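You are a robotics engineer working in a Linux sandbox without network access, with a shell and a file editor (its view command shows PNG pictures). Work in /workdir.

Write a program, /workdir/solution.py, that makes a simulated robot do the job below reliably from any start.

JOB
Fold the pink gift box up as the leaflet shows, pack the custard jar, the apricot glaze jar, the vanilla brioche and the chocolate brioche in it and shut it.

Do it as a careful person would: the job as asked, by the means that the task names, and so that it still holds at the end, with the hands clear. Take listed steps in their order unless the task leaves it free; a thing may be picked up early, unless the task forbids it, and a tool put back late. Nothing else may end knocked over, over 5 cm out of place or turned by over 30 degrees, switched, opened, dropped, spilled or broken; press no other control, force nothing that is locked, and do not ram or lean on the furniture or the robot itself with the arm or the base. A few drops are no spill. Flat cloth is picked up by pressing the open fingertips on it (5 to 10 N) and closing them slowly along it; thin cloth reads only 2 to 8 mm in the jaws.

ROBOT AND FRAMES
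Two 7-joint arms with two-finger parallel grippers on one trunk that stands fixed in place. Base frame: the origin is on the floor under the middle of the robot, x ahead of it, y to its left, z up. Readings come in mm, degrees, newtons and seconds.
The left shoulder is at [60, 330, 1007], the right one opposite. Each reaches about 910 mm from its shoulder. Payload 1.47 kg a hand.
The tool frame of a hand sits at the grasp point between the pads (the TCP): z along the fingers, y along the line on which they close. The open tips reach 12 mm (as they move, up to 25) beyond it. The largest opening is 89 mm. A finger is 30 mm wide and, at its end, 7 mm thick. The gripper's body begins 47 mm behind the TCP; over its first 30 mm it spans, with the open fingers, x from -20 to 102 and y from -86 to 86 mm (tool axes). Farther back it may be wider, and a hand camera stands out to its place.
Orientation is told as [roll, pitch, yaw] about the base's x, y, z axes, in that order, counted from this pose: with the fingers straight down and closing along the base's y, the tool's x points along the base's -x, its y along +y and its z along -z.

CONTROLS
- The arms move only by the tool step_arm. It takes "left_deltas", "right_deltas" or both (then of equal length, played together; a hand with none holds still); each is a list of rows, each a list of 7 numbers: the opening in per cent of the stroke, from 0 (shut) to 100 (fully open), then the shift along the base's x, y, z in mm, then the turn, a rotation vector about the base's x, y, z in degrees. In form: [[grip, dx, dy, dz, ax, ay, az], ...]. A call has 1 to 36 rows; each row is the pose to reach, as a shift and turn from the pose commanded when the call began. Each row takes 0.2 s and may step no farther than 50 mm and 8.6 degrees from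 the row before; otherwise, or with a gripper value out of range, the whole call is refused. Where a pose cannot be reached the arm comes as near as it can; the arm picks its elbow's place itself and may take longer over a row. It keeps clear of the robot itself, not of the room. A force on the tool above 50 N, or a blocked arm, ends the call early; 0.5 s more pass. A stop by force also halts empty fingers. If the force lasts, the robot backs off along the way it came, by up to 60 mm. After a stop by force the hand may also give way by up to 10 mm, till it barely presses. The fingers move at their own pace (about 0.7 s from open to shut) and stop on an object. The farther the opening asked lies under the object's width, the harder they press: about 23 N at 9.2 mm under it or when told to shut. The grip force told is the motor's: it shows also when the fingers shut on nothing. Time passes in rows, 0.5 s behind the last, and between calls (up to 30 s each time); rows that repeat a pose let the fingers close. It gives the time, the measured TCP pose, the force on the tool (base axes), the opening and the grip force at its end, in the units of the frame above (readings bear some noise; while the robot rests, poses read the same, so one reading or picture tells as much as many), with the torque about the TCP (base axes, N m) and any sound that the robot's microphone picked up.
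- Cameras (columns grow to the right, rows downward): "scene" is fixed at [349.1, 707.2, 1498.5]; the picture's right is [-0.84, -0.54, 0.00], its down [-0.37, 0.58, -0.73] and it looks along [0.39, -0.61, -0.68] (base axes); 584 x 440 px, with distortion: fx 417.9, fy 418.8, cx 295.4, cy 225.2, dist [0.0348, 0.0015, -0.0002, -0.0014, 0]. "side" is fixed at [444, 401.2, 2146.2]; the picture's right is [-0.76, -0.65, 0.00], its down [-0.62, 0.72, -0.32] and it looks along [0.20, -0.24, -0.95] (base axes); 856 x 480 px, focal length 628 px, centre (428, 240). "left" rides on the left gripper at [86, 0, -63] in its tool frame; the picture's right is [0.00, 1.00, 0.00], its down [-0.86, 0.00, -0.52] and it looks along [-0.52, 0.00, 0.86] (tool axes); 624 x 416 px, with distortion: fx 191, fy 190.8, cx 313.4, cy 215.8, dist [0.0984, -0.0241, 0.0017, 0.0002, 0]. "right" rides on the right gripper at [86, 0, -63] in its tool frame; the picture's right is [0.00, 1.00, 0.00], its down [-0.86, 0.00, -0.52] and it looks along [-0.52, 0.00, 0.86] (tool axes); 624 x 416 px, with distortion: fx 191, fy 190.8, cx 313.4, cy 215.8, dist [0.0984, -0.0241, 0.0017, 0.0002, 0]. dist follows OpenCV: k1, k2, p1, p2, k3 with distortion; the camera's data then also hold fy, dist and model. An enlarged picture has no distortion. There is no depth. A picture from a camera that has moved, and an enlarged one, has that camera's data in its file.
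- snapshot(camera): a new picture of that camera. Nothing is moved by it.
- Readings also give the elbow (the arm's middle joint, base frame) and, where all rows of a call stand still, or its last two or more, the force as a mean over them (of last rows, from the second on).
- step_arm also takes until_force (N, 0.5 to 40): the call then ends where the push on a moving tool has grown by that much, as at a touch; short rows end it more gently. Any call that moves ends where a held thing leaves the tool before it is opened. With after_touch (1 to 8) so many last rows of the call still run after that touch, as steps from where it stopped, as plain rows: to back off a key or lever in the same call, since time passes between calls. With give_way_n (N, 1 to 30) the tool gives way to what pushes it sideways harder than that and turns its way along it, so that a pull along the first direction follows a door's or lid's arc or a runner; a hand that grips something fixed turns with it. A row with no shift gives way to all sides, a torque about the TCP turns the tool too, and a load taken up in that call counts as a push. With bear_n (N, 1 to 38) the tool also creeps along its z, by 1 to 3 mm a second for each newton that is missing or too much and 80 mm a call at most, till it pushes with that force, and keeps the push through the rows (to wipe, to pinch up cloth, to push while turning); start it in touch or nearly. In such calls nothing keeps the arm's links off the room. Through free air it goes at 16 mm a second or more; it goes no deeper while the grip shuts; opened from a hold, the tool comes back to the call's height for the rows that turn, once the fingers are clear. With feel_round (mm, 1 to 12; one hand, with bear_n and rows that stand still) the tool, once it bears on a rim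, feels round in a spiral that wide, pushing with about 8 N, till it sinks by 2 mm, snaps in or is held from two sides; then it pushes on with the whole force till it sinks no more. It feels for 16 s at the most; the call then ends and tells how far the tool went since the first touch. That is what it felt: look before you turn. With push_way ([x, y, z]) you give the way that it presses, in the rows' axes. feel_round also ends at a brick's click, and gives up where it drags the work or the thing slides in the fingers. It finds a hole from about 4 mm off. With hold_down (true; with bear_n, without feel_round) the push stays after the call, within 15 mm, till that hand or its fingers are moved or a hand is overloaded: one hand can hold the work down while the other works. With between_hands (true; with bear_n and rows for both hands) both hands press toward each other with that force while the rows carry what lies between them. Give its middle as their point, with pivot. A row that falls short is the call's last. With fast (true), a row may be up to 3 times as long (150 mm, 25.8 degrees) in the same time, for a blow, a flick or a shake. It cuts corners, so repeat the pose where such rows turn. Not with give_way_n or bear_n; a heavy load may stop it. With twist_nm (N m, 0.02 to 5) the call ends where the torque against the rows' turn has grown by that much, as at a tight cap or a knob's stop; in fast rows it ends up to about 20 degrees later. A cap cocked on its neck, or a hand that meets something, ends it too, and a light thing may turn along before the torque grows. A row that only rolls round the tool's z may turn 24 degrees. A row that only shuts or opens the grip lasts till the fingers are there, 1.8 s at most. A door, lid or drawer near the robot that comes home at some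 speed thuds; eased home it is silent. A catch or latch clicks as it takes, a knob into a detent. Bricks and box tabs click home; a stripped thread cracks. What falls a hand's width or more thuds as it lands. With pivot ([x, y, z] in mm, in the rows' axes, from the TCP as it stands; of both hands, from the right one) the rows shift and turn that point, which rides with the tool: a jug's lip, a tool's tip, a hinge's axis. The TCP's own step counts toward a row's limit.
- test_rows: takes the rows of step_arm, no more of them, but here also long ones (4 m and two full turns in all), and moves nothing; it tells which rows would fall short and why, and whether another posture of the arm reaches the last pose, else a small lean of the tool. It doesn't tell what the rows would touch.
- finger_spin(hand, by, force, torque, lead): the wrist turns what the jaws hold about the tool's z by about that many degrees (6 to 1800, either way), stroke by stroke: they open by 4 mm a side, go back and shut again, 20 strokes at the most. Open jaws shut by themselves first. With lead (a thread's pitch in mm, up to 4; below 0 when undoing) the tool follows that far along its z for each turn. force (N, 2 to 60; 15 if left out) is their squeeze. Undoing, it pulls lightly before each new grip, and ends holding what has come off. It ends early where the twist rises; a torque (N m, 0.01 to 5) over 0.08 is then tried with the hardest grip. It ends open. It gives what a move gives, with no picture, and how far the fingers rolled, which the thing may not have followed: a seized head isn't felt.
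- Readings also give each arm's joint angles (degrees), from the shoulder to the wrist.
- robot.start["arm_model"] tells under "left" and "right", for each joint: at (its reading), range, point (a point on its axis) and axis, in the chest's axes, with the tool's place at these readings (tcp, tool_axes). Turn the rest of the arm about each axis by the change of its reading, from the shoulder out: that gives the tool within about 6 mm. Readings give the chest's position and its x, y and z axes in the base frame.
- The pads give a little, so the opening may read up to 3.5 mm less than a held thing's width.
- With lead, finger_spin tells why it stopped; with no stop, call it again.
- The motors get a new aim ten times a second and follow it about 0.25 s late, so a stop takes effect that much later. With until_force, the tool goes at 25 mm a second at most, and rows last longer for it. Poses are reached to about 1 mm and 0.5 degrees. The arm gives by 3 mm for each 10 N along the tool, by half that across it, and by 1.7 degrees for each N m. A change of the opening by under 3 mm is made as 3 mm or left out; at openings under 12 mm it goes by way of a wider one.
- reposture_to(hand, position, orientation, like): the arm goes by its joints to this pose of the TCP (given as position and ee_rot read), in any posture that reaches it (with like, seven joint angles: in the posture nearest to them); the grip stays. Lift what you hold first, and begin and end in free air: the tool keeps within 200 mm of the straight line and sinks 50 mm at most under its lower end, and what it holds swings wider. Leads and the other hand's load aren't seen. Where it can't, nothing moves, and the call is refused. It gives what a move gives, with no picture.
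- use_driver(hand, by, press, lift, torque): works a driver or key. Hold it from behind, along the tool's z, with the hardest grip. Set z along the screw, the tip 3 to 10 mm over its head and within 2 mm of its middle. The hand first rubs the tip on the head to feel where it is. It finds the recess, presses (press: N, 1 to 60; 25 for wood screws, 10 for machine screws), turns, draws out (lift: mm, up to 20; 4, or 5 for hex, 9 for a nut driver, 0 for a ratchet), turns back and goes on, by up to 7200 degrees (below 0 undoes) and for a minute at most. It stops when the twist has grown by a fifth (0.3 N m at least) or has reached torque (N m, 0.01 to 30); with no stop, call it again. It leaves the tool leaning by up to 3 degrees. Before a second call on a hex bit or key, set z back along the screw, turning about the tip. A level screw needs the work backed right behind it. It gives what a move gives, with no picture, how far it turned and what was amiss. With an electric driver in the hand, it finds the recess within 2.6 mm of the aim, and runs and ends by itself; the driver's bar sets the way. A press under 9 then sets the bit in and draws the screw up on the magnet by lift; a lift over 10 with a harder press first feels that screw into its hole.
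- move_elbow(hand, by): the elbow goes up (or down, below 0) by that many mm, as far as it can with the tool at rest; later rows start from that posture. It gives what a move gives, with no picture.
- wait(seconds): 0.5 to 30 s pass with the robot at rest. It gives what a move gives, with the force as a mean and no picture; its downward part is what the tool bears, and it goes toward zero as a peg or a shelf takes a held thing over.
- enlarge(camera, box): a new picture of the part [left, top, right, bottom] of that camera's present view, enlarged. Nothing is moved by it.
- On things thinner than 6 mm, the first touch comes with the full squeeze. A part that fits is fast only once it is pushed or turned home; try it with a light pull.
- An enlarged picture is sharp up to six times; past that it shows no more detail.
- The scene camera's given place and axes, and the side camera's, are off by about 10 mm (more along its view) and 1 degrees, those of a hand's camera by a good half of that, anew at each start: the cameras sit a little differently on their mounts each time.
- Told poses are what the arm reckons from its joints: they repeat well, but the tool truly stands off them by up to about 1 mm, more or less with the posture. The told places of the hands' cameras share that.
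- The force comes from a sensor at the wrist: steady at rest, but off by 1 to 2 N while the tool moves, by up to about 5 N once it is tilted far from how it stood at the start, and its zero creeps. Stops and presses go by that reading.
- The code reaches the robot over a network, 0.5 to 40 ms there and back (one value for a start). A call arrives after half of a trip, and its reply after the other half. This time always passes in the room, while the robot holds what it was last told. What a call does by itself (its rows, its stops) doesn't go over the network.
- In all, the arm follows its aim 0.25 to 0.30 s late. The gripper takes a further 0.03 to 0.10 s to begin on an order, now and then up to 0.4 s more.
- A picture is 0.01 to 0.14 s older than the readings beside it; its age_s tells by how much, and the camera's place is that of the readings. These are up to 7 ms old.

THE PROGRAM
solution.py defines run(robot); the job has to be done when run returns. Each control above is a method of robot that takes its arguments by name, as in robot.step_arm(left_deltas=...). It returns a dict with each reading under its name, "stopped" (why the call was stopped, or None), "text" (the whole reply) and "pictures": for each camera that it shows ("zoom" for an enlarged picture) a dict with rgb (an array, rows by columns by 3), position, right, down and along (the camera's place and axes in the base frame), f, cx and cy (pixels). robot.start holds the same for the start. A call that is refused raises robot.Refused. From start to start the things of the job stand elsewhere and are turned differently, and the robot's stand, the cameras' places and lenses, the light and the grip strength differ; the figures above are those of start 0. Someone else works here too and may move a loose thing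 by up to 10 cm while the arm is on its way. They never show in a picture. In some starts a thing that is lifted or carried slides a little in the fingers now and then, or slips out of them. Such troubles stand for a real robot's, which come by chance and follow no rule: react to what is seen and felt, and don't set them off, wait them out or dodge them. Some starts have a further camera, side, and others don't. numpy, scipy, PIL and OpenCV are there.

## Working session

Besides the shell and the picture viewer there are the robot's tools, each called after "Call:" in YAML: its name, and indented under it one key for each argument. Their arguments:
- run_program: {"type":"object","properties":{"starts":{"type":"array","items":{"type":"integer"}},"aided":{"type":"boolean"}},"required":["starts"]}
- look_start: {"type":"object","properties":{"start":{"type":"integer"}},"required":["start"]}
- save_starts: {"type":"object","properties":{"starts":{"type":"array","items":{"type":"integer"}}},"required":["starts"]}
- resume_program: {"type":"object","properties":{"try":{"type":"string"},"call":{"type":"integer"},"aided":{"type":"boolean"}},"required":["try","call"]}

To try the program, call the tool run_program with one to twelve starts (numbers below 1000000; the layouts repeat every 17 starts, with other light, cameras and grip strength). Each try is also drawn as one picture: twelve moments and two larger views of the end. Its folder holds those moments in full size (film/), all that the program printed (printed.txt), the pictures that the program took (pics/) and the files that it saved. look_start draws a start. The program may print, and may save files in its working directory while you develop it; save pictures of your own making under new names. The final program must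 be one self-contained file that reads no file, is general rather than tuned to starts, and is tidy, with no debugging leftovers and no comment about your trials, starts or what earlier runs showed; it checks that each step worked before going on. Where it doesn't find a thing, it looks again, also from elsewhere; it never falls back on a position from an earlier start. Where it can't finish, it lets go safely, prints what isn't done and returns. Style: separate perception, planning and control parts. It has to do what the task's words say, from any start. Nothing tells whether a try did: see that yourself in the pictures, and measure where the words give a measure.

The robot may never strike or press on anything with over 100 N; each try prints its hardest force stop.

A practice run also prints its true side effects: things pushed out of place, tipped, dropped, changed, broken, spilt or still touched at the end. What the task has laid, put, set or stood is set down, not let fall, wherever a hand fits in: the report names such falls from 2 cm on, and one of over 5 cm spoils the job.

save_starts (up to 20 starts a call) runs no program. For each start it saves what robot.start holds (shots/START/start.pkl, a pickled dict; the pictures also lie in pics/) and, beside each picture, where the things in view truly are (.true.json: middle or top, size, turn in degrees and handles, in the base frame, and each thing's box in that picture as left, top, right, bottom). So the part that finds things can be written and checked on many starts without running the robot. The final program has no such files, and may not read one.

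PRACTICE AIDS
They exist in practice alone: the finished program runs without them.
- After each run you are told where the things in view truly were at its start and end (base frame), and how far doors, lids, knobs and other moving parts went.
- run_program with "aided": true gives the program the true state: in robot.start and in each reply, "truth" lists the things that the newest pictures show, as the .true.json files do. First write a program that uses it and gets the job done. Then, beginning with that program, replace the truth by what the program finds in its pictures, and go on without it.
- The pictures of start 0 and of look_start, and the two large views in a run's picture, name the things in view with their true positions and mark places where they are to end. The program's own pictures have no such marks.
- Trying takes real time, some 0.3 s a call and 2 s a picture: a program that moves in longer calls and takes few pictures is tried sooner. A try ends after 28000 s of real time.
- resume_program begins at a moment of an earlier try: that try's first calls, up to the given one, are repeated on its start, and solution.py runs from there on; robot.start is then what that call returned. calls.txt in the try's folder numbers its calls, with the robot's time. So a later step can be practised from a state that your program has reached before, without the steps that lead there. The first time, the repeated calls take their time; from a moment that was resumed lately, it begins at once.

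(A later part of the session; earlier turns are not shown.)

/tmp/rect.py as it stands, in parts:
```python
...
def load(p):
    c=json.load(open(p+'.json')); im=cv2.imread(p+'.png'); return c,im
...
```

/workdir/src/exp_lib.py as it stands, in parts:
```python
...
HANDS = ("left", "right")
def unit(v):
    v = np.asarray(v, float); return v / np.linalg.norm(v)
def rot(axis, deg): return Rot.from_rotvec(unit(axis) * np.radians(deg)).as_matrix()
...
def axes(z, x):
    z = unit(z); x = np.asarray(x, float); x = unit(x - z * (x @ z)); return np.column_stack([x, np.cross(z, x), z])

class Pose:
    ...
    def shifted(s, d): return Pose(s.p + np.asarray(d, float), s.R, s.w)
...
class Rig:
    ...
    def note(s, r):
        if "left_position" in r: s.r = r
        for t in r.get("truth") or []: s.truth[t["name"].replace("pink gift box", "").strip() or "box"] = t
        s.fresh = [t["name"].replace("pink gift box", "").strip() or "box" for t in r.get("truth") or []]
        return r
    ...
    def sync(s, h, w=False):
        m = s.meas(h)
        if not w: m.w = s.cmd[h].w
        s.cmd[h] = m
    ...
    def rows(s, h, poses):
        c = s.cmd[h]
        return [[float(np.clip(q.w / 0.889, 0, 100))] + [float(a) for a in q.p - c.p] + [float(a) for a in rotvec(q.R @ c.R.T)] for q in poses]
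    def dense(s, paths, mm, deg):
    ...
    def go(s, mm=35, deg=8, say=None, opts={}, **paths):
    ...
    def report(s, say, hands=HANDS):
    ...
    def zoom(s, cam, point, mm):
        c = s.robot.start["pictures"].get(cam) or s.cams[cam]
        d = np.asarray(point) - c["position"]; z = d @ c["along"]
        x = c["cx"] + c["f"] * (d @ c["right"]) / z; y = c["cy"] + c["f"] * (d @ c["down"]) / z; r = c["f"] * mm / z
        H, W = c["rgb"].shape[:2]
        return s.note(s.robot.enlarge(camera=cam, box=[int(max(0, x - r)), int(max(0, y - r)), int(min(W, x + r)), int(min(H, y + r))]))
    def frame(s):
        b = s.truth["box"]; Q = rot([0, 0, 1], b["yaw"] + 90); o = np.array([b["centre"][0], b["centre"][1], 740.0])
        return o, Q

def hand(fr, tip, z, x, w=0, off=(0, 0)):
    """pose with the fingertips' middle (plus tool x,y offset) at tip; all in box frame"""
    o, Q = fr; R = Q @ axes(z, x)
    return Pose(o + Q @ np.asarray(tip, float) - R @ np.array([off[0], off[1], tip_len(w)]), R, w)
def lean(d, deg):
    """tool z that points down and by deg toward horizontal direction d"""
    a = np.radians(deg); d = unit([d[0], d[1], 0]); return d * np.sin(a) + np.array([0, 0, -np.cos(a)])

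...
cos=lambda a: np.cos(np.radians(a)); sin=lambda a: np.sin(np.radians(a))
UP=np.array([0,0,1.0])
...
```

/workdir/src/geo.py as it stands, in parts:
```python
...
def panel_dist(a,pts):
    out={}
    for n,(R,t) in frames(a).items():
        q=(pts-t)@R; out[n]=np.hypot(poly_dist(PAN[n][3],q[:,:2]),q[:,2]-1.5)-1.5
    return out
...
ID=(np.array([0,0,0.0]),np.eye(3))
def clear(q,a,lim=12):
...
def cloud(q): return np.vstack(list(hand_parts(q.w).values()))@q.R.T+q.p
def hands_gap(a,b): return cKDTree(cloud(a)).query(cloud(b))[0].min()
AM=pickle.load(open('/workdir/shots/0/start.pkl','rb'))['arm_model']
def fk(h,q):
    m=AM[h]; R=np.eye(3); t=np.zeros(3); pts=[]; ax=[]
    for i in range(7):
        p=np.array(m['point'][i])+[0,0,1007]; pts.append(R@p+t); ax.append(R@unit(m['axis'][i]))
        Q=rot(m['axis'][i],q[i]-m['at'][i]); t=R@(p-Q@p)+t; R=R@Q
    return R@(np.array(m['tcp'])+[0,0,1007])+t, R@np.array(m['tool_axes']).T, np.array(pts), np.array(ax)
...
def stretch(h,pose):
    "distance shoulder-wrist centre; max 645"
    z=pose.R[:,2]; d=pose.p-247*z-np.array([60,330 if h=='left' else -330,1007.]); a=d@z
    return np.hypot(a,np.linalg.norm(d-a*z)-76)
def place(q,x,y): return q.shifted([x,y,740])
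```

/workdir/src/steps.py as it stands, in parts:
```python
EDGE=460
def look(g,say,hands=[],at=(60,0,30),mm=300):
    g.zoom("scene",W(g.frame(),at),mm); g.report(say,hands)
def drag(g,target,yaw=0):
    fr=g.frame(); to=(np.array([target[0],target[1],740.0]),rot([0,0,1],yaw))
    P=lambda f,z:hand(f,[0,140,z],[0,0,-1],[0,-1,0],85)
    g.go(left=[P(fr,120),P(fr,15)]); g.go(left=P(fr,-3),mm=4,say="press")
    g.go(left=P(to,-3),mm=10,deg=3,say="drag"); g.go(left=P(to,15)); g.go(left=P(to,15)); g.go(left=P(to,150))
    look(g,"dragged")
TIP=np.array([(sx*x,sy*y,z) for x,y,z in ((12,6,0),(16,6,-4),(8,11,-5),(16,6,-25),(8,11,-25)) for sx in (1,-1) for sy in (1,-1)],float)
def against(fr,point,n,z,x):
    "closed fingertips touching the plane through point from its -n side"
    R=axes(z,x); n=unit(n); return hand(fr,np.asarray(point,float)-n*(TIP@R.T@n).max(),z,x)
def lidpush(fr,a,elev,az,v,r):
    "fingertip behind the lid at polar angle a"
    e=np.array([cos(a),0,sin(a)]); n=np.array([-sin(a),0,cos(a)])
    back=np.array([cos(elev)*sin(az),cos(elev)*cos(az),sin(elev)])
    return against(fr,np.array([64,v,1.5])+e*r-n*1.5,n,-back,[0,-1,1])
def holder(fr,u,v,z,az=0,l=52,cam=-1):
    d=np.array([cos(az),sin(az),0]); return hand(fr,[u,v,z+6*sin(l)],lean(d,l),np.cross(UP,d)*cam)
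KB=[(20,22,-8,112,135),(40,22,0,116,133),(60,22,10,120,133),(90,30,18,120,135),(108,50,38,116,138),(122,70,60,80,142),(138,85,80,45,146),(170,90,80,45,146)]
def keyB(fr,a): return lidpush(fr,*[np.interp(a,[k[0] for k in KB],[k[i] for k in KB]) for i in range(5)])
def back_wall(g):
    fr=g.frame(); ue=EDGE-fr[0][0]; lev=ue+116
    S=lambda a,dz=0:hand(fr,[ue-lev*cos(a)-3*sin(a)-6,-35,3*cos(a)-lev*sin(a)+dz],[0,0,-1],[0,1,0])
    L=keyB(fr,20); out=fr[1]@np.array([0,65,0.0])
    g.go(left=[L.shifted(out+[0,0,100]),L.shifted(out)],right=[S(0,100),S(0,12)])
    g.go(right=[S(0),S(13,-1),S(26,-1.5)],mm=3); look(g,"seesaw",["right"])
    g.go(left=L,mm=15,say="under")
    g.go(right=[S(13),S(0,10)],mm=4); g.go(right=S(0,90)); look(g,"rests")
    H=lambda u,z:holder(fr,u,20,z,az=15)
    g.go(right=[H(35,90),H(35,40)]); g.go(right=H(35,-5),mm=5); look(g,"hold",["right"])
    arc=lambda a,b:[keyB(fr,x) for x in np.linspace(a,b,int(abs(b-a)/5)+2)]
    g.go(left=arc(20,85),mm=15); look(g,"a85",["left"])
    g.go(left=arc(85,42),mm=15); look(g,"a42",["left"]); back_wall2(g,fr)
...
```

View /workdir/runs/016_start0/film.png

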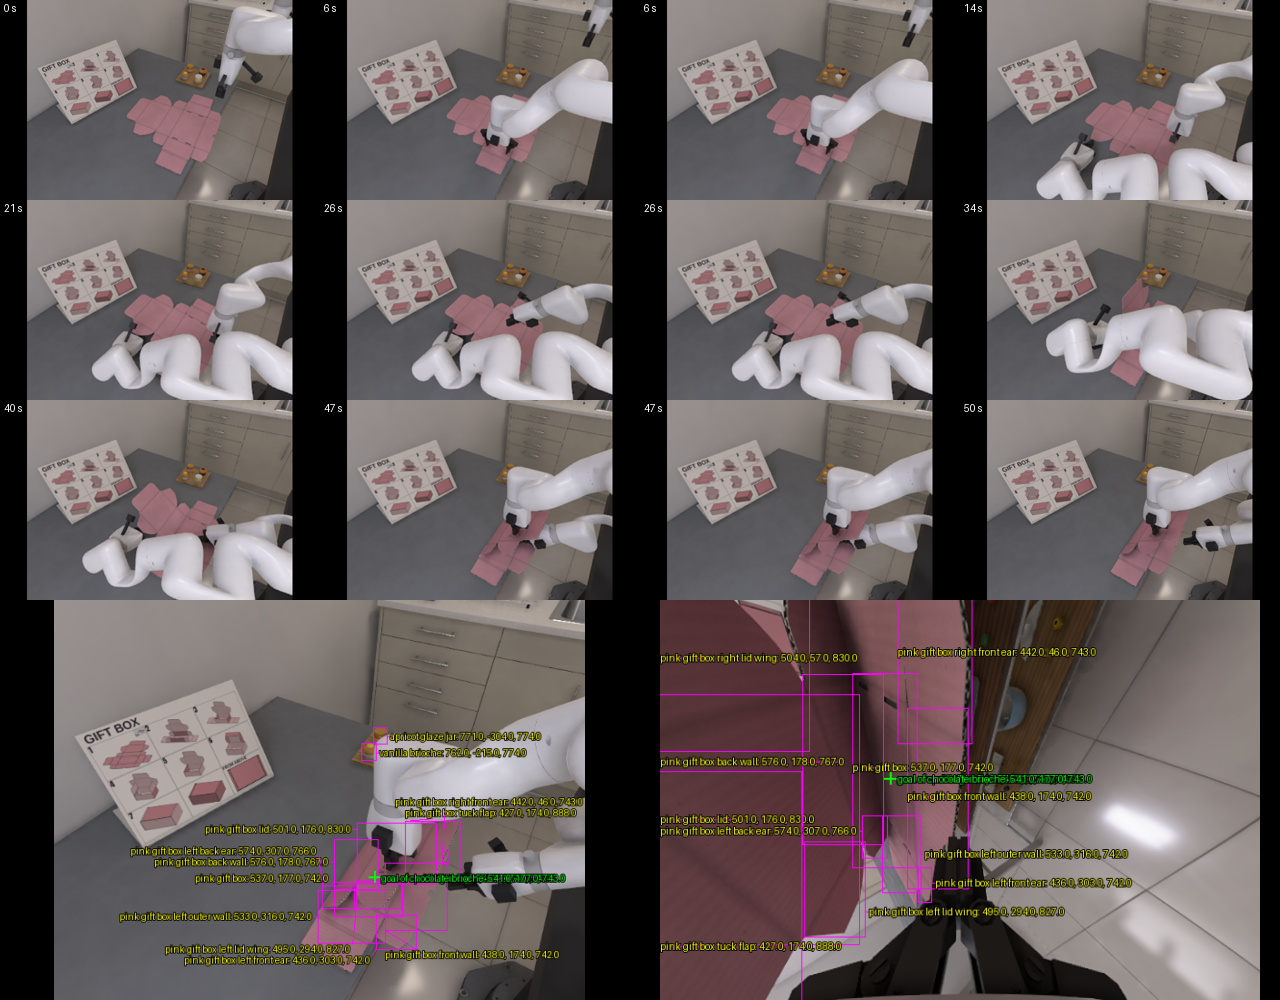

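```bash
cd /workdir; tail -4 runs/016_start0/calls.txt; cat > /tmp/e2.py <<'EOF'
import re
def run(robot):
    g = Rig(robot); fr=(np.array([537,177,740.0]),rot(UP,1))
    show=lambda:print(g.r["right_joint angles"],g.r["right_elbow"],g.r["right_position"])
    show()
    H=lambda u,z,az=10:holder(fr,u,10,z,az=az)
    def test(name,path):
        t=robot.test_rows(right_deltas=g.rows("right",g.dense({"right":path},25,8)["right"]))["text"]; print(name,t[:220])
    test("back",[H(-48,10),H(-250,10)])
    test("right",[H(-48,10),H(-80,10).shifted([0,-250,0])])
    g.go(right=H(-48,10)); show()
    r=g.note(robot.move_elbow(hand="right",by=300)); show(); g.sync("right")
    test("back",[H(-48,10),H(-250,10)])
    g.go(right=H(-150,10)); show()
    g.go(right=H(-48,10)); show()
EOF
cat src/exp_lib.py src/steps.py /tmp/e2.py > solution.py
```

```text
26 43.8 s enlarge
27 47.2 s step_arm
28 47.2 s enlarge
29 50.1 s step_arm
```

Call:
resume_program:
  try: "016_start0"
  call: 27
  aided: true

```text
start 0: the program ran to its end; ended at 53 s after 7 calls; force stops 0; side effects: giftbox on the floor; picture: runs/018_start0/film.png
truly, at the start (base frame, mm): pink gift box middle [562.0, 131.0, 741.0], turned -84.0 degrees; custard jar middle [673.0, -223.0, 774.0], turned -175.0 degrees; pink gift box inside top [566.0, 132.0, 743.0], turned -84.0 degrees; apricot glaze jar middle [771.0, -304.0, 774.0], turned -175.0 degrees; vanilla brioche middle [762.0, -215.0, 774.0], turned 5.0 degrees; chocolate brioche middle [681.0, -313.0, 774.0], turned 5.0 degrees; pink gift box front wall middle [463.0, 121.0, 741.0], turned to 0.0 degrees (shut 90.0, open 0.0); pink gift box right front ear middle [477.0, -7.0, 741.0], turned to 0.0 degrees (shut 90.0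, open 0.0); pink gift box left front ear middle [451.0, 249.0, 741.0], turned to -0.0 degrees (shut 90.0, open 0.0); pink gift box right outer wall middle [576.0, -7.0, 741.0], turned to 0.0 degrees (shut 90.0, open 0.0); pink gift box left outer wall middle [548.0, 270.0, 741.0], turned to 0.0 degrees (shut 90.0, open 0.0); pink gift box right wall top middle [580.0, -46.0, 741.0], turned to 0.0 degrees (shut 90.0, open 0.0); pink gift box back wall middle [661.0, 141.0, 741.0], turned to -0.0 degrees (shut 90.0, open 0.0); pink gift box left wall top middle [544.0, 308.0, 741.0], turned to 0.0 degrees (shut 90.0, open 0.0); pink gift box right inner wall middle [584.0, -84.0, 741.0], turned to 0.0 degrees (shut 90.0, open 0.0); pink gift box right back ear middle [673.0, 13.0, 741.0], turned to 0.0 degrees (shut 90.0, open 0.0)
truly, at the end (base frame, mm): pink gift box middle [408.0, 136.0, 49.0], turned -75.0 degrees; custard jar middle [673.0, -223.0, 774.0], turned -175.0 degrees; pink gift box inside top [411.0, 137.0, 47.0], turned -75.0 degrees; apricot glaze jar middle [771.0, -304.0, 774.0], turned -175.0 degrees; vanilla brioche middle [762.0, -215.0, 774.0], turned 5.0 degrees; chocolate brioche middle [681.0, -313.0, 774.0], turned 5.0 degrees
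truly, parts that move: pink gift box front wall turns from 90 (shut) to 0 (open) degrees: 0 at the start, -4.4 to 3.2 on the way, 1.2 at the end; pink gift box right front ear turns from 90 (shut) to 0 (open) degrees: 0 at the start, 0 to 2.3 on the way, 1.2 at the end; pink gift box left front ear turns from 90 (shut) to 0 (open) degrees: -0 at the start, -0 to -0 on the way, 0 at the end; pink gift box right outer wall turns from 90 (shut) to 0 (open) degrees: 0 at the start, 0 to 0.4 on the way, 0 at the end; pink gift box left outer wall turns from 90 (shut) to 0 (open) degrees: 0 at the start, 0 to 0.8 on the way, 0 at the end; pink gift box right wall top turns from 90 (shut) to 0 (open) degrees: 0 at the start, 0 to 0 on the way, 0 at the end; pink gift box back wall turns from 90 (shut) to 0 (open) degrees: -0 at the start, -0.8 to 134.7 on the way, 134.6 at the end; pink gift box left wall top turns from 90 (shut) to 0 (open) degrees: 0 at the start, 0 to 0.1 on the way, 0.1 at the end
[114.6, 81.1, -60.5, 102.6, 68.1, 7.2, 110.8] [-19.9, -44.0, 1027.0] [474.3, 185.2, 763.2]
back right hand would fall short: row 7, 8, 9, 10 (row 7: the arm would meet the robot's body; short by 23.0 mm and 0.0 degrees; another posture of the arm reaches the last pose)
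right every row is in reach
[114.6, 78.8, -59.7, 104.2, 61.0, 7.0, 116.4] [-20.9, -45.2, 1038.0] [469.6, 182.7, 763.4]
[106.7, 65.1, -56.0, 110.3, -9.2, -0.8, 171.9] [22.0, -50.9, 1103.9] [468.9, 182.4, 763.3]
back right hand would fall short: row 7, 8, 9, 10 (row 7: the arm would meet the robot's body; short by 23.0 mm and 0.0 degrees; another posture of the arm reaches the last pose)
   ! heard: thud, thud
[126.6, 65.8, -59.6, 120.6, 9.9, 4.1, 164.5] [-70.1, -80.1, 1103.0] [367.7, 179.2, 766.4]
[108.8, 67.5, -55.5, 110.0, 14.8, 0.0, 151.7] [10.0, -49.0, 1091.0] [470.3, 181.4, 767.0]
```

```bash
cd /workdir; cat > /tmp/t2.py <<'EOF'
import sys; sys.path.insert(0,'/workdir/src')
from geo import *
for s in range(0,17,2):
    st=pickle.load(open(f'shots/{s}/start.pkl','rb'))
    print(s,*[(np.round(st[h+'_joint angles']).astype(int).tolist(),np.round(st[h+'_position']).astype(int).tolist()) for h in HANDS],st['chest position'])
for h in HANDS:
    print(h,AM[h]['range']); print(np.round(AM[h]['axis'],2).tolist()); print(AM[h]['point'][:2])
    for q in ([0,0,0,90,0,90,0],):
        p,R,pts,ax=fk(h,q); print(p.round(),R.round(2).tolist())
EOF
python3 /tmp/t2.py
```

```text
0 ([27, -6, 2, 114, 0, 72, -150], [450, 107, 1024]) ([74, -44, -40, 124, -27, 93, -139], [380, -264, 1084]) [-0.1, 0.0, 1007.1]
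2 ([123, -35, -95, 102, -36, 77, -143], [566, 229, 981]) ([83, -18, -51, 121, -15, 72, -142], [439, -147, 1012]) [0.0, -0.0, 1006.9]
4 ([81, -49, -44, 125, -32, 94, -134], [383, 259, 1068]) ([23, -3, 4, 106, 0, 77, -153], [475, -120, 1052]) [-0.0, 0.1, 1007.0]
6 ([40, -7, 1, 105, 0, 81, -138], [390, 34, 1083]) ([-65, -13, 42, 123, 9, 67, 152], [460, -475, 992]) [-0.0, 0.2, 1006.9]
8 ([40, -11, -13, 123, -3, 68, -152], [438, 149, 1000]) ([89, -46, -63, 127, -40, 82, -137], [448, -275, 989]) [0.1, -0.1, 1007.1]
10 ([36, -9, 4, 113, 1, 76, -140], [388, 50, 1051]) ([73, -46, -41, 127, -28, 90, -139], [378, -266, 1064]) [0.0, -0.0, 1006.9]
12 ([53, -25, -27, 119, -11, 84, -151], [409, 216, 1083]) ([22, -2, 4, 106, 0, 76, -153], [477, -118, 1048]) [0.1, -0.1, 1007.1]
14 ([38, -21, -15, 119, -5, 81, -156], [415, 206, 1077]) ([-26, 8, -15, 99, 2, 74, 138], [452, -666, 1023]) [-0.1, -0.0, 1007.1]
16 ([61, -28, -33, 119, -15, 85, -148], [407, 219, 1084]) ([6, 7, 22, 105, -3, 69, -151], [511, -96, 993]) [-0.1, 0.0, 1007.0]
left [[-175.0, 175.0], [-116.0, 118.0], [-175.0, 175.0], [-3.0, 181.0], [-175.0, 175.0], [-95.0, 178.0], [-175.0, 175.0]]
[[0.0, 0.0, -1.0], [0.46, 0.89, 0.0], [0.09, -0.04, -1.0], [0.49, 0.87, 0.0], [-0.83, 0.47, 0.31], [0.49, 0.87, 0.0], [-0.0, -0.0, 1.0]]
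[[60.0, 330.0, 0.0], [60.0, 330.0, 0.0]]
[ 531.  330. 1131.] [[1.0, -0.0, -0.0], [-0.0, -1.0, -0.0], [-0.0, 0.0, -1.0]]
right [[-175.0, 175.0], [-116.0, 118.0], [-175.0, 175.0], [-3.0, 181.0], [-175.0, 175.0], [-95.0, 178.0], [-175.0, 175.0]]
[[0.0, 0.0, 1.0], [-0.96, 0.28, 0.0], [-0.2, -0.67, 0.71], [-0.6, 0.66, 0.46], [0.75, 0.66, 0.05], [-0.66, 0.75, -0.0], [0.0, 0.0, -1.0]]
[[60.0, -330.0, 0.0], [60.0, -330.0, 0.0]]
[ 531. -330. 1131.] [[1.0, -0.0, -0.0], [-0.0, -1.0, 0.0], [-0.0, -0.0, -1.0]]
```

```bash
cd /workdir; python3 - <<'EOF'
s=open('src/steps.py').read()
i=s.index('KB='); j=s.index('def keyB')
s=s[:i]+'''KB=[(20,22,-8,112,135),(40,22,0,116,133),(60,22,10,120,133),(90,30,18,120,135),(105,50,38,116,135),(118,70,60,85,110),(128,82,80,65,62),(140,90,80,60,58),(175,90,80,60,58)]
'''+s[j:]
i=s.index('    H=lambda u,z:holder(fr,u,20,z,az=15)')
s=s[:i]+'''    fr=g.frame()
    H=lambda z:holder(fr,-28,-5,z,az=25)
    g.go(right=[H(90),H(30)]); g.go(right=H(-8),mm=5); look(g,"hold",["right"]); joints(g)
    arc=lambda a,b:[keyB(fr,x) for x in np.linspace(a,b,int(abs(b-a)/4)+2)]
    for a,b in ((20,70),(70,120),(120,145),(145,168),(168,140),(140,115),(115,95),(95,75)):
        g.go(left=arc(a,b),mm=15); look(g,f"a{b}",["left"])
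    joints(g)
    g.go(left=[g.cmd["left"].shifted([0,80,20]),g.cmd["left"].shifted([-50,150,150])],right=[H(15),H(80).shifted([-40,-60,60])]); look(g,"done")
def joints(g):
    print("    ",*[(h[0],[round(a) for a in g.r[h+"_joint angles"]],round(g.r[h+"_elbow"][2])) for h in HANDS])
def home(g,hands=HANDS,reset=True):
    P={h:Pose([400,380*(1 if h=="left" else -1),1080],axes([0,0,-1],[1,0,0]),0) for h in hands}
    g.go(mm=45,**P)
    for h in hands if reset else []:
        g.note(g.robot.reposture_to(hand=h,position=P[h].p.tolist(),orientation=[0,0,180],like=[-8,-20,0,120,0,80,0])); g.cmd[h]=P[h]
'''
s=s.replace('''    g.go(right=[S(0),S(13,-1)''','''    joints(g)
    g.go(right=[S(0),S(13,-1)''')
open('src/steps.py','w').write(s)
EOF
cat > /tmp/t1.py <<'EOF'
import sys; sys.path.insert(0,'/workdir/src')
from geo import *
exec(open('/workdir/src/steps.py').read())
h=holder(ID,-28,-5,3,az=25)
for a,l in ((105,6),(112,6),(118,4),(123,2),(128,0),(140,-5),(150,-15),(165,-30)):
    q=keyB(ID,a); an={'BW':a-max(l,0),'lid':l}
    print(a,f"| {clear(q,an,10)} | reach {stretch('left',place(q,540,200)):.0f} |", clear(h,an,8), f"gap {hands_gap(q,h):.0f}")
EOF
python3 /tmp/t1.py
cat > /tmp/e.py <<'EOF'
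def run(robot):
    g = Rig(robot); home(g); joints(g)
    drag(g,(EDGE+68,195))
    back_wall(g); home(g); look(g,"end")
EOF
cat src/exp_lib.py src/steps.py /tmp/e.py > solution.py
```

```text
105 | f+/LLW:-1 f-/lid:10 f-/LLW:-1 link/LLW:9 | reach 580 | f+/base:-1 f-/base:5 body/FW:8 gap 149
112 | f+/lid:-1 f+/LLW:-1 f-/lid:-1 f-/LLW:-1 | reach 551 | f+/base:-1 f-/base:5 body/FW:8 gap 121
118 | f+/lid:-1 f+/LLW:-1 f-/lid:-1 f-/LLW:1 | reach 518 | f+/base:-1 f-/base:5 body/FW:8 gap 101
123 | f+/lid:-1 f+/LLW:0 f-/lid:1 f-/LLW:4 | reach 500 | f+/base:-1 f-/base:5 body/FW:8 gap 94
128 | f+/BW:-0 f+/lid:0 f-/BW:4 f-/lid:7 | reach 481 | f+/base:-1 f-/base:5 body/FW:8 gap 76
140 | f+/BW:-0 f+/lid:1 f-/BW:4 | reach 434 | f+/base:-1 f-/base:5 link/lid:6 body/FW:8 body/lid:6 gap 60
150 | f+/BW:-0 f+/lid:2 f-/BW:3 | reach 427 | f+/base:-1 f-/base:5 link/lid:-1 link/TF:2 body/FW:8 body/lid:-1 body/TF:-1 cam/RLW:-0 gap 51
165 | f+/BW:-0 f+/lid:3 f-/BW:2 | reach 418 | f+/base:-1 f-/base:5 link/lid:-1 link/TF:5 body/FW:8 body/lid:-1 body/TF:-1 cam/lid:0 cam/RLW:-1 gap 39
```

```bash
cd /workdir; sed -i 's/def holder(fr,u,v,z,az=0,l=52,cam=-1)/def holder(fr,u,v,z,az=0,l=52,cam=1)/' src/steps.py; sed -i 's/(150,-15),(165,-30)/(150,-18),(165,-38)/' /tmp/t1.py; python3 /tmp/t1.py | tail -3; cat src/exp_lib.py src/steps.py /tmp/e.py > solution.py
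```

```text
140 | f+/BW:-0 f+/lid:1 f-/BW:4 | reach 434 | f+/base:5 f-/base:-1 link/lid:6 body/FW:8 body/lid:6 gap 60
150 | f+/BW:-0 f+/lid:2 f-/BW:3 | reach 427 | f+/base:5 f-/base:-1 link/lid:-1 link/TF:6 body/FW:8 body/lid:-1 body/TF:5 gap 51
165 | f+/BW:-0 f+/lid:3 f-/BW:2 body/lid:10 | reach 418 | f+/base:5 f-/base:-1 link/lid:-1 link/TF:-1 body/FW:8 body/lid:-1 body/TF:-1 gap 39
```

Call:
run_program:
  starts: [0]
  aided: true

```text
start 0: the program ran to its end; ended at 69 s after 43 calls; force stops 0; side effects: none; picture: runs/019_start0/film.png
truly, at the start (base frame, mm): pink gift box middle [562.0, 131.0, 741.0], turned -84.0 degrees; custard jar middle [673.0, -223.0, 774.0], turned -175.0 degrees; pink gift box inside top [566.0, 132.0, 743.0], turned -84.0 degrees; apricot glaze jar middle [771.0, -304.0, 774.0], turned -175.0 degrees; vanilla brioche middle [762.0, -215.0, 774.0], turned 5.0 degrees; chocolate brioche middle [681.0, -313.0, 774.0], turned 5.0 degrees; pink gift box front wall middle [463.0, 121.0, 741.0], turned to 0.0 degrees (shut 90.0, open 0.0); pink gift box right front ear middle [477.0, -7.0, 741.0], turned to 0.0 degrees (shut 90.0, open 0.0); pink gift box left front ear middle [451.0, 249.0, 741.0], turned to -0.0 degrees (shut 90.0, open 0.0); pink gift box right outer wall middle [576.0, -7.0, 741.0], turned to 0.0 degrees (shut 90.0, open 0.0); pink gift box left outer wall middle [548.0, 270.0, 741.0], turned to 0.0 degrees (shut 90.0, open 0.0); pink gift box right wall top middle [580.0, -46.0, 741.0], turned to 0.0 degrees (shut 90.0, open 0.0); pink gift box back wall middle [661.0, 141.0, 741.0], turned to -0.0 degrees (shut 90.0, open 0.0); pink gift box left wall top middle [544.0, 308.0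, 741.0], turned to 0.0 degrees (shut 90.0, open 0.0); pink gift box right inner wall middle [584.0, -84.0, 741.0], turned to 0.0 degrees (shut 90.0, open 0.0); pink gift box right back ear middle [673.0, 13.0, 741.0], turned to 0.0 degrees (shut 90.0, open 0.0)
truly, at the end (base frame, mm): pink gift box middle [543.0, 177.0, 741.0], turned -88.0 degrees; custard jar middle [673.0, -223.0, 774.0], turned -175.0 degrees; pink gift box inside top [547.0, 178.0, 743.0], turned -88.0 degrees; apricot glaze jar middle [771.0, -304.0, 774.0], turned -175.0 degrees; vanilla brioche middle [762.0, -215.0, 774.0], turned 5.0 degrees; chocolate brioche middle [681.0, -313.0, 774.0], turned 5.0 degrees; pink gift box left lid wing middle [635.0, 299.0, 872.0], turned to 7.6 degrees (shut 90.0, open 0.0); pink gift box left front ear middle [440.0, 303.0, 742.0], turned to 0.0 degrees (shut 90.0, open 0.0); pink gift box tuck flap middle [672.0, 182.0, 960.0], turned to -0.0 degrees (shut 90.0, open 0.0); pink gift box left inner wall middle [535.0, 393.0, 742.0], turned to 0.0 degrees (shut 90.0, open 0.0); pink gift box left wall top middle [537.0, 355.0, 742.0], turned to 0.1 degrees (shut 90.0, open 0.0); pink gift box left outer wall middle [538.0, 316.0, 742.0], turned to 0.0 degrees (shut 90.0, open 0.0); pink gift box lid middle [642.0, 181.0, 870.0], turned to -5.9 degrees (shut 90.0, open 0.0); pink gift box left back ear middle [620.0, 307.0, 773.0], turned to -21.4 degrees (shut 90.0, open 0.0); pink gift box front wall middle [444.0, 174.0, 742.0], turned to 1.2 degrees (shut 90.0, open 0.0); pink gift box back wall middle [615.0, 180.0, 776.0], turned to 77.6 degrees (shut 90.0, open 0.0)
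truly, parts that move: pink gift box front wall turns from 90 (shut) to 0 (open) degrees: 0 at the start, -4.8 to 2 on the way, 1.2 at the end; pink gift box right front ear turns from 90 (shut) to 0 (open) degrees: 0 at the start, 0 to 2.5 on the way, 1.3 at the end; pink gift box left front ear turns from 90 (shut) to 0 (open) degrees: -0 at the start, -0 to -0 on the way, 0 at the end; pink gift box right outer wall turns from 90 (shut) to 0 (open) degrees: 0 at the start, 0 to 0.6 on the way, 0 at the end; pink gift box left outer wall turns from 90 (shut) to 0 (open) degrees: 0 at the start, 0 to 0.6 on the way, 0 at the end; pink gift box right wall top turns from 90 (shut) to 0 (open) degrees: 0 at the start, 0 to 0 on the way, 0 at the end; pink gift box back wall turns from 90 (shut) to 0 (open) degrees: -0 at the start, -1 to 149.7 on the way, 77.6 at the end; pink gift box left wall top turns from 90 (shut) to 0 (open) degrees: 0 at the start, 0 to 0.1 on the way, 0.1 at the end
     ('l', [-7, -26, -1, 123, -1, 83, -8], 1293) ('r', [-7, -26, -1, 124, -1, 82, -8], 1293)
press #7 lF(-2.1,0.6,9.5) e(1.0,-0.4,5.0) w87.1 g4.8 rF(-0.2,-0.2,0.0) | 562,131,742 y-84 t0 
   ! stopped in row 7 (left hand): the held thing left the tool; the commanded pose is now the measured one
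drag #8 lF(0.6,0.2,1.9) w85.8 g0.6 rF(-0.0,-0.2,-0.1) | 544,178,742 y-88 t0 
dragged #12 lF(-0.0,-0.2,-0.1) rF(-0.0,-0.1,0.0) | 544,178,742 y-88 t0 
     ('l', [-29, 78, 14, 46, 51, 84, -128], 1020) ('r', [32, 40, 24, 96, -20, 48, -27], 1202)
seesaw #15 lF(-0.1,0.2,-0.3) rF(-1.0,-0.7,2.9) e(0.3,0.3,1.5) | 537,178,773 y-88 t21 FW=-5
under #16 lF(-0.3,0.3,-0.3) e(-0.7,0.6,-1.4) rF(-1.0,-0.7,3.0) | 537,178,773 y-88 t21 FW=-5
rests #19 lF(-0.3,0.5,-0.5) rF(-0.2,-0.4,-0.3) | 542,178,759 y-87 t9 LLW=2 RFE=2
hold #22 lF(-0.8,0.3,-2.6) rF(-3.1,-4.2,16.3) e(3.1,0.9,12.5) | 544,178,744 y-88 t2 BW=10 FW=2 LLW=16 lid=3
     ('l', [-25, 71, 14, 60, 55, 76, -132], 1057) ('r', [52, 41, -2, 102, -129, 21, 56], 1193)
a70 #24 lF(1.2,0.9,-2.1) rF(-2.2,-3.4,15.6) | 544,178,743 y-88 t1 BW=62 LLW=19 lid=7
a120 #26 lF(1.3,-0.1,0.3) rF(-1.6,-2.6,14.9) | 544,178,741 y-88 t0 BW=120 LLW=8 lid=5
a145 #28 lF(4.5,2.1,7.0) e(3.7,1.6,4.7) rF(-1.7,-3.0,15.0) | 544,178,741 y-88 t0 BW=140 LBE=-10 LLW=8
a168 #30 lF(5.4,3.8,24.4) e(9.6,1.5,17.3) rF(-1.8,-2.9,14.6) | 544,178,741 y-88 t0 BW=150 LBE=-35 LLW=8 lid=-20
a140 #32 lF(0.3,0.7,1.3) rF(-1.6,-2.7,15.0) | 544,178,741 y-88 t0 BW=142 LBE=-22 LLW=8 lid=-8
a115 #34 lF(0.7,0.1,0.0) rF(-2.3,-3.6,15.8) | 544,178,741 y-88 t0 BW=119 LBE=-21 LLW=8 lid=-6
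a95 #36 lF(0.0,0.0,-0.2) rF(-1.5,-2.5,15.0) | 544,178,741 y-88 t0 BW=98 LBE=-21 LLW=8 lid=-6
a75 #38 lF(-0.1,0.4,-0.2) e(-0.8,0.1,-1.3) rF(-1.9,-2.9,15.3) | 544,178,741 y-88 t0 BW=78 LBE=-21 LLW=8 lid=-6
     ('l', [-26, 56, 12, 65, 44, 96, -117], 1129) ('r', [52, 41, -2, 102, -129, 21, 57], 1192)
done #40 lF(-0.3,0.6,-0.4) rF(0.2,0.1,-0.1) | 543,177,741 y-88 t0 BW=78 lid=-6 RBE=-21
end #44 lF(0.0,0.0,0.0) rF(-0.1,0.0,0.0) | 543,177,741 y-88 t0 BW=78 LBE=-21 LLW=8 lid=-6
```

```bash
cd /workdir
cat > /tmp/t3.py <<'EOF'
import sys; sys.path.insert(0,'/workdir/src')
from geo import *
exec(open('/workdir/src/steps.py').read())
def mind(q,As):
    X=cloud(q)[::3]; d=1e9; who=None
    for a in As:
        for n,x in panel_dist(a,X).items():
            if n=='base' or (n[1:] in('OW','WT','IW')): x=x[X[:,2]>0]+ (15 if n=='base' else 8)
            if x.min()<d: d=x.min(); who=n
    return d,who
As=[{'FW':f,'BW':b,'LBE':e,'RBE':e,'LLW':8,'lid':-4} for f,b,e in ((90,80,0),(120,74,-25),(135,80,0),(150,80,0))]
res=[]
for u in (15,25,35):
  for v in (40,70,88):
    for l in (0,20,35,50):
      for az in (-90,-75,-105) if l else (0,):
        for roll in (0,90,-90,45,-45):
            d=np.array([cos(az),sin(az),0]) if l else np.array([0,-1,0]); z=lean(d,l); x=rot(z,roll)@axes(z,d)[:,0]
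            q=against(ID,[u,v,3],[0,0,-1],z,x); res.append((*mind(q,As),u,v,l,az,roll,np.round(q.R[:,0],1).tolist()))
res.sort(key=lambda r:-r[0])
for r in res[:22]: print(round(r[0],1),*r[1:])
EOF
time python3 /tmp/t3.py
```

```text
9.6 LFE 15 88 50 -105 90 [-1.0, 0.3, 0.0]
9.6 LOW 35 88 35 -75 -90 [1.0, 0.3, 0.0]
9.3 LOW 35 88 50 -75 -90 [1.0, 0.3, 0.0]
8.5 LLW 35 88 35 -90 -90 [1.0, 0.0, -0.0]
7.8 LBE 35 70 50 -90 -90 [1.0, 0.0, 0.0]
7.8 FW 15 70 50 -105 -90 [1.0, -0.3, 0.0]
5.9 LLW 25 88 35 -90 -90 [1.0, 0.0, -0.0]
5.7 LBE 25 88 50 -90 -90 [1.0, 0.0, 0.0]
5.7 LBE 35 88 50 -90 -90 [1.0, 0.0, 0.0]
5.4 LLW 25 88 20 -90 45 [-0.7, -0.7, 0.2]
5.2 LFE 25 88 20 -75 45 [-0.5, -0.8, 0.2]
5.2 LLW 25 88 20 -75 0 [0.2, -0.9, 0.3]
5.1 LFE 15 88 20 -90 0 [0.0, -0.9, 0.3]
4.9 LFE 25 88 35 -75 -90 [1.0, 0.3, 0.0]
4.9 LFE 25 70 35 -90 45 [-0.7, -0.6, 0.4]
4.6 FW 25 88 20 -75 90 [-1.0, -0.3, 0.0]
4.4 lid 25 40 0 0 90 [-1.0, -0.0, 0.0]
4.4 lid 25 70 0 0 90 [-1.0, -0.0, 0.0]
4.3 LLW 25 40 20 -90 45 [-0.7, -0.7, 0.2]
4.2 LLW 15 88 35 -105 45 [-0.8, -0.4, 0.4]
4.2 LFE 25 88 50 -90 45 [-0.7, -0.5, 0.5]
3.9 LFE 15 88 50 -90 -90 [1.0, 0.0, 0.0]
real	0m25.544s
user	0m25.490s
sys	0m0.053s
```

```bash
cd /workdir; cat >> src/steps.py <<'EOF'
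def sidehold(fr,u,v,z,s=1,l=35,az=15):
    "closed fingers on the base, leaning in from side s, camera toward the lid"
    return against(fr,[u,v*s,z],[0,0,-1],lean([sin(az),-s*cos(az)],l),[1,0,0])
def keyF(fr,a,v=30,az=45,l=52):
    r=np.interp(a,[0,45],[52,58]); e=np.array([-cos(a),0,sin(a)]); n=np.array([sin(a),0,cos(a)])
    return against(fr,np.array([-64,v,1.5])+e*r-n*1.5,n,lean([cos(az),sin(az)],l),UP)
def front_wall(g,top=146):
    fr=g.frame(); H=lambda u,z:sidehold(fr,u,88,z)
    arc=lambda a,b:[keyF(fr,x) for x in np.linspace(a,b,int(abs(b-a)/4)+2)]
    S=keyF(fr,-10); out=fr[1]@np.array([-45,0,0.0])
    g.go(left=[H(-10,150).shifted([-30,60,0]),H(-10,15)],right=[S.shifted(out+[0,0,150]),S.shifted(out)]); joints(g)
    g.go(left=H(-10,-8),right=S,mm=8); look(g,"hold",["left"])
    g.go(right=arc(-10,110),mm=15); look(g,"a110",["right"])
    g.go(right=arc(110,50),mm=15); look(g,"a50",["right"])
    if 1:
        g.go(right=arc(50,110),mm=15); g.note(g.robot.wait(seconds=30)); look(g,"held30",["right"])
        g.go(right=arc(110,50),mm=15); look(g,"a50",["right"])
        g.go(right=(arc(50,110)+arc(110,50))*3,mm=15); look(g,"cycled",["right"])
    g.go(left=[H(-10,12),H(35,12)]); g.go(left=H(35,-8),mm=5)
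    for a,b in ((50,135),(135,top),(top,65)):
        g.go(right=arc(a,b),mm=15); look(g,f"a{b}",["right"])
    g.go(left=[H(35,15),H(20,60).shifted([0,60,60])],right=[g.cmd["right"].shifted([-30,-30,40]),g.cmd["right"].shifted([-30,-60,150])]); look(g,"done")
EOF
cat > /tmp/t1.py <<'EOF'
import sys; sys.path.insert(0,'/workdir/src')
from geo import *
exec(open('/workdir/src/steps.py').read())
for a in (0,20,45,70,90,110,130,146):
    q=keyF(ID,a); an={'FW':a,'BW':78}; h=sidehold(ID,-10 if a<111 else 35,88,3)
    print(a,f"| {clear(q,an,8)} |", clear(h,an,8), f"gap {hands_gap(q,h):.0f}")
EOF
python3 /tmp/t1.py
cat > /tmp/e.py <<'EOF'
def run(robot):
    g = Rig(robot); g.cams={"scene":g.note(robot.snapshot(camera="scene"))["pictures"]["scene"]}
    front_wall(g); home(g); look(g,"end")
EOF
sed -i 's/c = s.robot.start\["pictures"\].get(cam) or s.cams\[cam\]/c = (s.robot.start.get("pictures") or {}).get(cam) or s.cams[cam]/' src/exp_lib.py
tail -3 runs/019_start0/calls.txt; cat src/exp_lib.py src/steps.py /tmp/e.py > solution.py
```

```text
0 | f+/FW:-1 f-/FW:-1 link/FW:-1 link/table:-14 body/FW:-1 body/table:-10 | f+/base:3 f-/base:-0 f-/LOW:4 cam/LLW:-1 gap 91
20 | f+/FW:-1 f-/FW:2 link/FW:1 body/FW:4 | f+/base:3 f-/base:-0 f-/LOW:4 cam/LLW:-1 gap 101
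45 | f+/FW:1 f-/FW:4 | f+/base:3 f-/base:-0 f-/LOW:4 cam/LLW:-1 gap 101
70 | f+/FW:-1 f-/FW:3 | f+/base:3 f-/base:-0 f-/LOW:4 cam/LLW:-1 gap 78
90 | f+/FW:-1 f-/FW:3 | f+/base:3 f-/base:-0 f-/LOW:4 cam/LLW:-1 gap 60
110 | f+/FW:0 f-/FW:4 | f+/base:3 f-/base:-0 f-/LOW:4 link/FW:7 link/LFE:6 body/LFE:-0 cam/LLW:-1 gap 51
130 | f+/FW:-1 f-/FW:3 | f+/base:3 f-/base:-0 f-/LOW:4 cam/LLW:-1 gap 64
146 | f+/FW:-1 f-/FW:1 | f+/base:3 f-/base:-0 f-/LOW:4 cam/LLW:-1 gap 63
41 66.9 s reposture_to
42 68.5 s reposture_to
43 68.5 s enlarge
```

```bash
cd /workdir; sed -i 's/def sidehold(fr,u,v,z,s=1,l=35,az=15)/def sidehold(fr,u,v,z,s=1,l=48,az=10)/; s/n,lean(\[cos(az),sin(az)\],l),UP)/n,lean([cos(az),sin(az)],l),np.cross(lean([cos(az),sin(az)],l),[0,1,0]))/; s/def keyF(fr,a,v=30,az=45,l=52)/def keyF(fr,a,v=40,az=35,l=55)/; s/H(-10,/H(0,/g' src/steps.py; sed -i 's/-10 if a<111/0 if a<111/' /tmp/t1.py; python3 /tmp/t1.py; cat src/exp_lib.py src/steps.py /tmp/e.py > solution.py
```

```text
0 | f+/FW:-1 f-/FW:-1 link/FW:-1 link/table:-20 body/FW:5 body/table:-18 | f+/base:4 f-/base:-0 f-/LOW:3 cam/LBE:6 gap 103
20 | f+/FW:1 f-/FW:1 link/FW:5 link/table:4 | f+/base:4 f-/base:-0 f-/LOW:3 cam/LBE:6 gap 107
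45 | f+/FW:0 f-/FW:0 | f+/base:4 f-/base:-0 f-/LOW:3 cam/LBE:6 gap 106
70 | f+/FW:-1 f-/FW:0 | f+/base:4 f-/base:-0 f-/LOW:3 cam/LBE:6 gap 91
90 | f+/FW:-1 f-/FW:-0 | f+/base:4 f-/base:-0 f-/LOW:3 body/LFE:7 cam/LBE:6 gap 75
110 | f+/FW:-0 f-/FW:2 | f+/base:4 f-/base:-0 f-/LOW:3 cam/LBE:6 gap 66
130 | f+/FW:0 f-/FW:3 | f+/base:4 f-/base:-0 f-/LOW:3 gap 72
146 | f+/FW:-1 f-/FW:2 | f+/base:4 f-/base:-0 f-/LOW:3 gap 64
```

Call:
resume_program:
  try: "019_start0"
  call: 42
  aided: true

```text
start 0: the program ran to its end; ended at 170 s after 38 calls; force stops 0; side effects: none; picture: runs/020_start0/film.png
truly, at the start (base frame, mm): pink gift box middle [562.0, 131.0, 741.0], turned -84.0 degrees; custard jar middle [673.0, -223.0, 774.0], turned -175.0 degrees; pink gift box inside top [566.0, 132.0, 743.0], turned -84.0 degrees; apricot glaze jar middle [771.0, -304.0, 774.0], turned -175.0 degrees; vanilla brioche middle [762.0, -215.0, 774.0], turned 5.0 degrees; chocolate brioche middle [681.0, -313.0, 774.0], turned 5.0 degrees; pink gift box front wall middle [463.0, 121.0, 741.0], turned to 0.0 degrees (shut 90.0, open 0.0); pink gift box right front ear middle [477.0, -7.0, 741.0], turned to 0.0 degrees (shut 90.0, open 0.0); pink gift box left front ear middle [451.0, 249.0, 741.0], turned to -0.0 degrees (shut 90.0, open 0.0); pink gift box right outer wall middle [576.0, -7.0, 741.0], turned to 0.0 degrees (shut 90.0, open 0.0); pink gift box left outer wall middle [548.0, 270.0, 741.0], turned to 0.0 degrees (shut 90.0, open 0.0); pink gift box right wall top middle [580.0, -46.0, 741.0], turned to 0.0 degrees (shut 90.0, open 0.0); pink gift box back wall middle [661.0, 141.0, 741.0], turned to -0.0 degrees (shut 90.0, open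 0.0); pink gift box left wall top middle [544.0, 308.0, 741.0], turned to 0.0 degrees (shut 90.0, open 0.0); pink gift box right inner wall middle [584.0, -84.0, 741.0], turned to 0.0 degrees (shut 90.0, open 0.0); pink gift box right back ear middle [673.0, 13.0, 741.0], turned to 0.0 degrees (shut 90.0, open 0.0)
truly, at the end (base frame, mm): pink gift box middle [550.0, 178.0, 742.0], turned -86.0 degrees; custard jar middle [673.0, -223.0, 774.0], turned -175.0 degrees; pink gift box inside top [554.0, 178.0, 743.0], turned -86.0 degrees; apricot glaze jar middle [771.0, -304.0, 774.0], turned -175.0 degrees; vanilla brioche middle [762.0, -215.0, 774.0], turned 5.0 degrees; chocolate brioche middle [681.0, -313.0, 774.0], turned 5.0 degrees; pink gift box left front ear middle [467.0, 302.0, 774.0], turned to -1.4 degrees (shut 90.0, open 0.0); pink gift box left lid wing middle [640.0, 303.0, 871.0], turned to 7.5 degrees (shut 90.0, open 0.0); pink gift box tuck flap middle [682.0, 187.0, 958.0], turned to -0.0 degrees (shut 90.0, open 0.0); pink gift box left inner wall middle [536.0, 394.0, 742.0], turned to -0.0 degrees (shut 90.0, open 0.0); pink gift box left wall top middle [538.0, 356.0, 742.0], turned to 0.1 degrees (shut 90.0, open 0.0); pink gift box left outer wall middle [541.0, 317.0, 742.0], turned to 0.4 degrees (shut 90.0, open 0.0); pink gift box front wall middle [475.0, 174.0, 775.0], turned to 72.5 degrees (shut 90.0, open 0.0); pink gift box lid middle [651.0, 185.0, 869.0], turned to -6.2 degrees (shut 90.0, open 0.0); pink gift box left back ear middle [623.0, 310.0, 773.0], turned to -19.8 degrees (shut 90.0, open 0.0); pink gift box back wall middle [622.0, 183.0, 776.0], turned to 76.6 degrees (shut 90.0, open 0.0)
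truly, parts that move: pink gift box front wall turns from 90 (shut) to 0 (open) degrees: 0 at the start, -4.8 to 134.7 on the way, 72.5 at the end; pink gift box right front ear turns from 90 (shut) to 0 (open) degrees: 0 at the start, -1.1 to 2.5 on the way, -1.1 at the end; pink gift box left front ear turns from 90 (shut) to 0 (open) degrees: -0 at the start, -1.4 to -0 on the way, -1.4 at the end; pink gift box right outer wall turns from 90 (shut) to 0 (open) degrees: 0 at the start, 0 to 0.6 on the way, 0 at the end; pink gift box left outer wall turns from 90 (shut) to 0 (open) degrees: 0 at the start, 0 to 2 on the way, 0.4 at the end; pink gift box right wall top turns from 90 (shut) to 0 (open) degrees: 0 at the start, 0 to 0 on the way, 0 at the end; pink gift box back wall turns from 90 (shut) to 0 (open) degrees: -0 at the start, -1 to 149.7 on the way, 76.6 at the end; pink gift box left wall top turns from 90 (shut) to 0 (open) degrees: 0 at the start, 0 to 0.1 on the way, 0.1 at the end
     ('l', [-1, 26, -11, 124, 70, 58, -61], 1247) ('r', [-73, -66, 140, 121, 18, -34, 66], 1091)
hold #6 lF(-8.1,0.9,22.6) e(1.2,-0.5,9.9) rF(0.1,-0.0,-0.2) | 545,178,742 y-88 t0 BW=77 LBE=-21 LLW=8 lid=-6
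a110 #9 lF(-2.8,-0.7,20.2) rF(-1.9,0.4,2.9) e(-0.2,0.4,3.7) | 547,178,741 y-88 t0 BW=78 FW=104 LBE=-20 LLW=8 lid=-6
a50 #11 lF(-0.5,0.1,18.2) rF(-9.4,-3.8,9.4) e(-3.6,0.5,6.5) | 549,178,741 y-87 t0 BW=77 FW=45 LBE=-20 LLW=8 lid=-6
held30 #14 lF(-0.4,-0.4,18.8) rF(-1.7,1.3,2.1) e(-0.8,0.7,3.2) | 549,178,741 y-87 t0 BW=77 FW=104 LBE=-20 LLW=8 lid=-6
a50 #16 lF(-0.6,-0.4,18.9) rF(0.1,0.1,-0.1) | 549,178,742 y-87 t0 BW=77 FW=60 LBE=-20 LLW=8 lid=-6
cycled #23 lF(-0.4,-0.3,18.8) rF(-0.1,0.0,-0.3) | 549,178,742 y-87 t0 BW=77 FW=60 LBE=-20 LLW=8 lid=-6
a135 #28 lF(-4.8,0.7,19.3) rF(-1.7,0.3,1.9) e(-0.6,-0.2,1.9) | 551,178,741 y-87 t0 BW=77 FW=127 LBE=-20 LLW=8 lid=-6
a146 #30 lF(-4.2,0.4,18.9) rF(-2.9,-0.6,4.7) e(-1.1,-0.1,2.7) | 551,178,741 y-87 t0 BW=77 FW=135 LBE=-20 LLW=8 lid=-6
a65 #33 lF(-4.5,0.8,19.1) rF(0.0,0.2,0.0) | 551,178,741 y-87 t0 BW=77 FW=73 LBE=-20 LLW=8 lid=-6
done #35 lF(-0.3,0.0,-0.4) rF(0.1,-0.1,0.3) | 550,178,742 y-86 t0 BW=77 FW=72 LBE=-20 LLW=8 lid=-6
end #39 lF(-0.1,-0.3,0.0) rF(-0.1,0.0,0.1) | 550,178,742 y-86 t0 BW=77 FW=72 LBE=-20 LLW=8 lid=-6
```

```bash
cd /workdir; python3 - <<'EOF'
s=open('src/steps.py').read()
s=s.replace('''    R=axes(z,x); n=unit(n); return hand(fr,np.asarray(point,float)-n*(TIP@R.T@n).max(),z,x)''','''    R=axes(z,x); n=unit(n); P=TIP@R.T; d=P@n
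    k=np.exp((d-d.max())/3)*(TIP[:,2]>-6); c=k@P/k.sum()
    return hand(fr,np.asarray(point,float)-c-n*(d.max()-c@n),z,x)''')
s=s.replace("r=np.interp(a,[0,45],[52,58])","r=np.interp(a,[0,45],[52,55])").replace("H(0,-8)","H(0,-5)").replace("H(35,-8)","H(35,-5)")
open('src/steps.py','w').write(s)
EOF
cat > /tmp/e.py <<'EOF'
def run(robot):
    g = Rig(robot); g.cams={"scene":g.note(robot.snapshot(camera="scene"))["pictures"]["scene"]}
    fr=g.frame(); H=lambda u,z:sidehold(fr,u,88,z)
    arc=lambda a,b:[keyF(fr,x) for x in np.linspace(a,b,int(abs(b-a)/4)+2)]
    g.go(left=[H(35,60),H(35,12)],right=arc(55,60)); g.go(left=H(35,-5),mm=5)
    for t in (0,1,1,2):
        g.go(right=arc(60,142),mm=15); look(g,"in",["right"])
        for i in range(t): g.note(robot.wait(seconds=30)); g.report("held",[])
        g.go(right=arc(142,62),mm=15); look(g,"out",["right"])
    g.note(robot.wait(seconds=30)); look(g,"later")
    g.go(left=[H(35,15),H(20,60).shifted([0,60,60])],right=[g.cmd["right"].shifted([-30,-30,40]),g.cmd["right"].shifted([-30,-60,150])]); home(g); look(g,"done")
EOF
grep -n "" runs/020_start0/calls.txt | tail -8; cat src/exp_lib.py src/steps.py /tmp/e.py > solution.py
```

```text
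73:73 164.2 s step_arm
74:74 164.2 s enlarge
75:75 166.0 s step_arm
76:76 166.0 s enlarge
77:77 168.9 s step_arm
78:78 169.7 s reposture_to
79:79 170.4 s reposture_to
80:80 170.4 s enlarge
```

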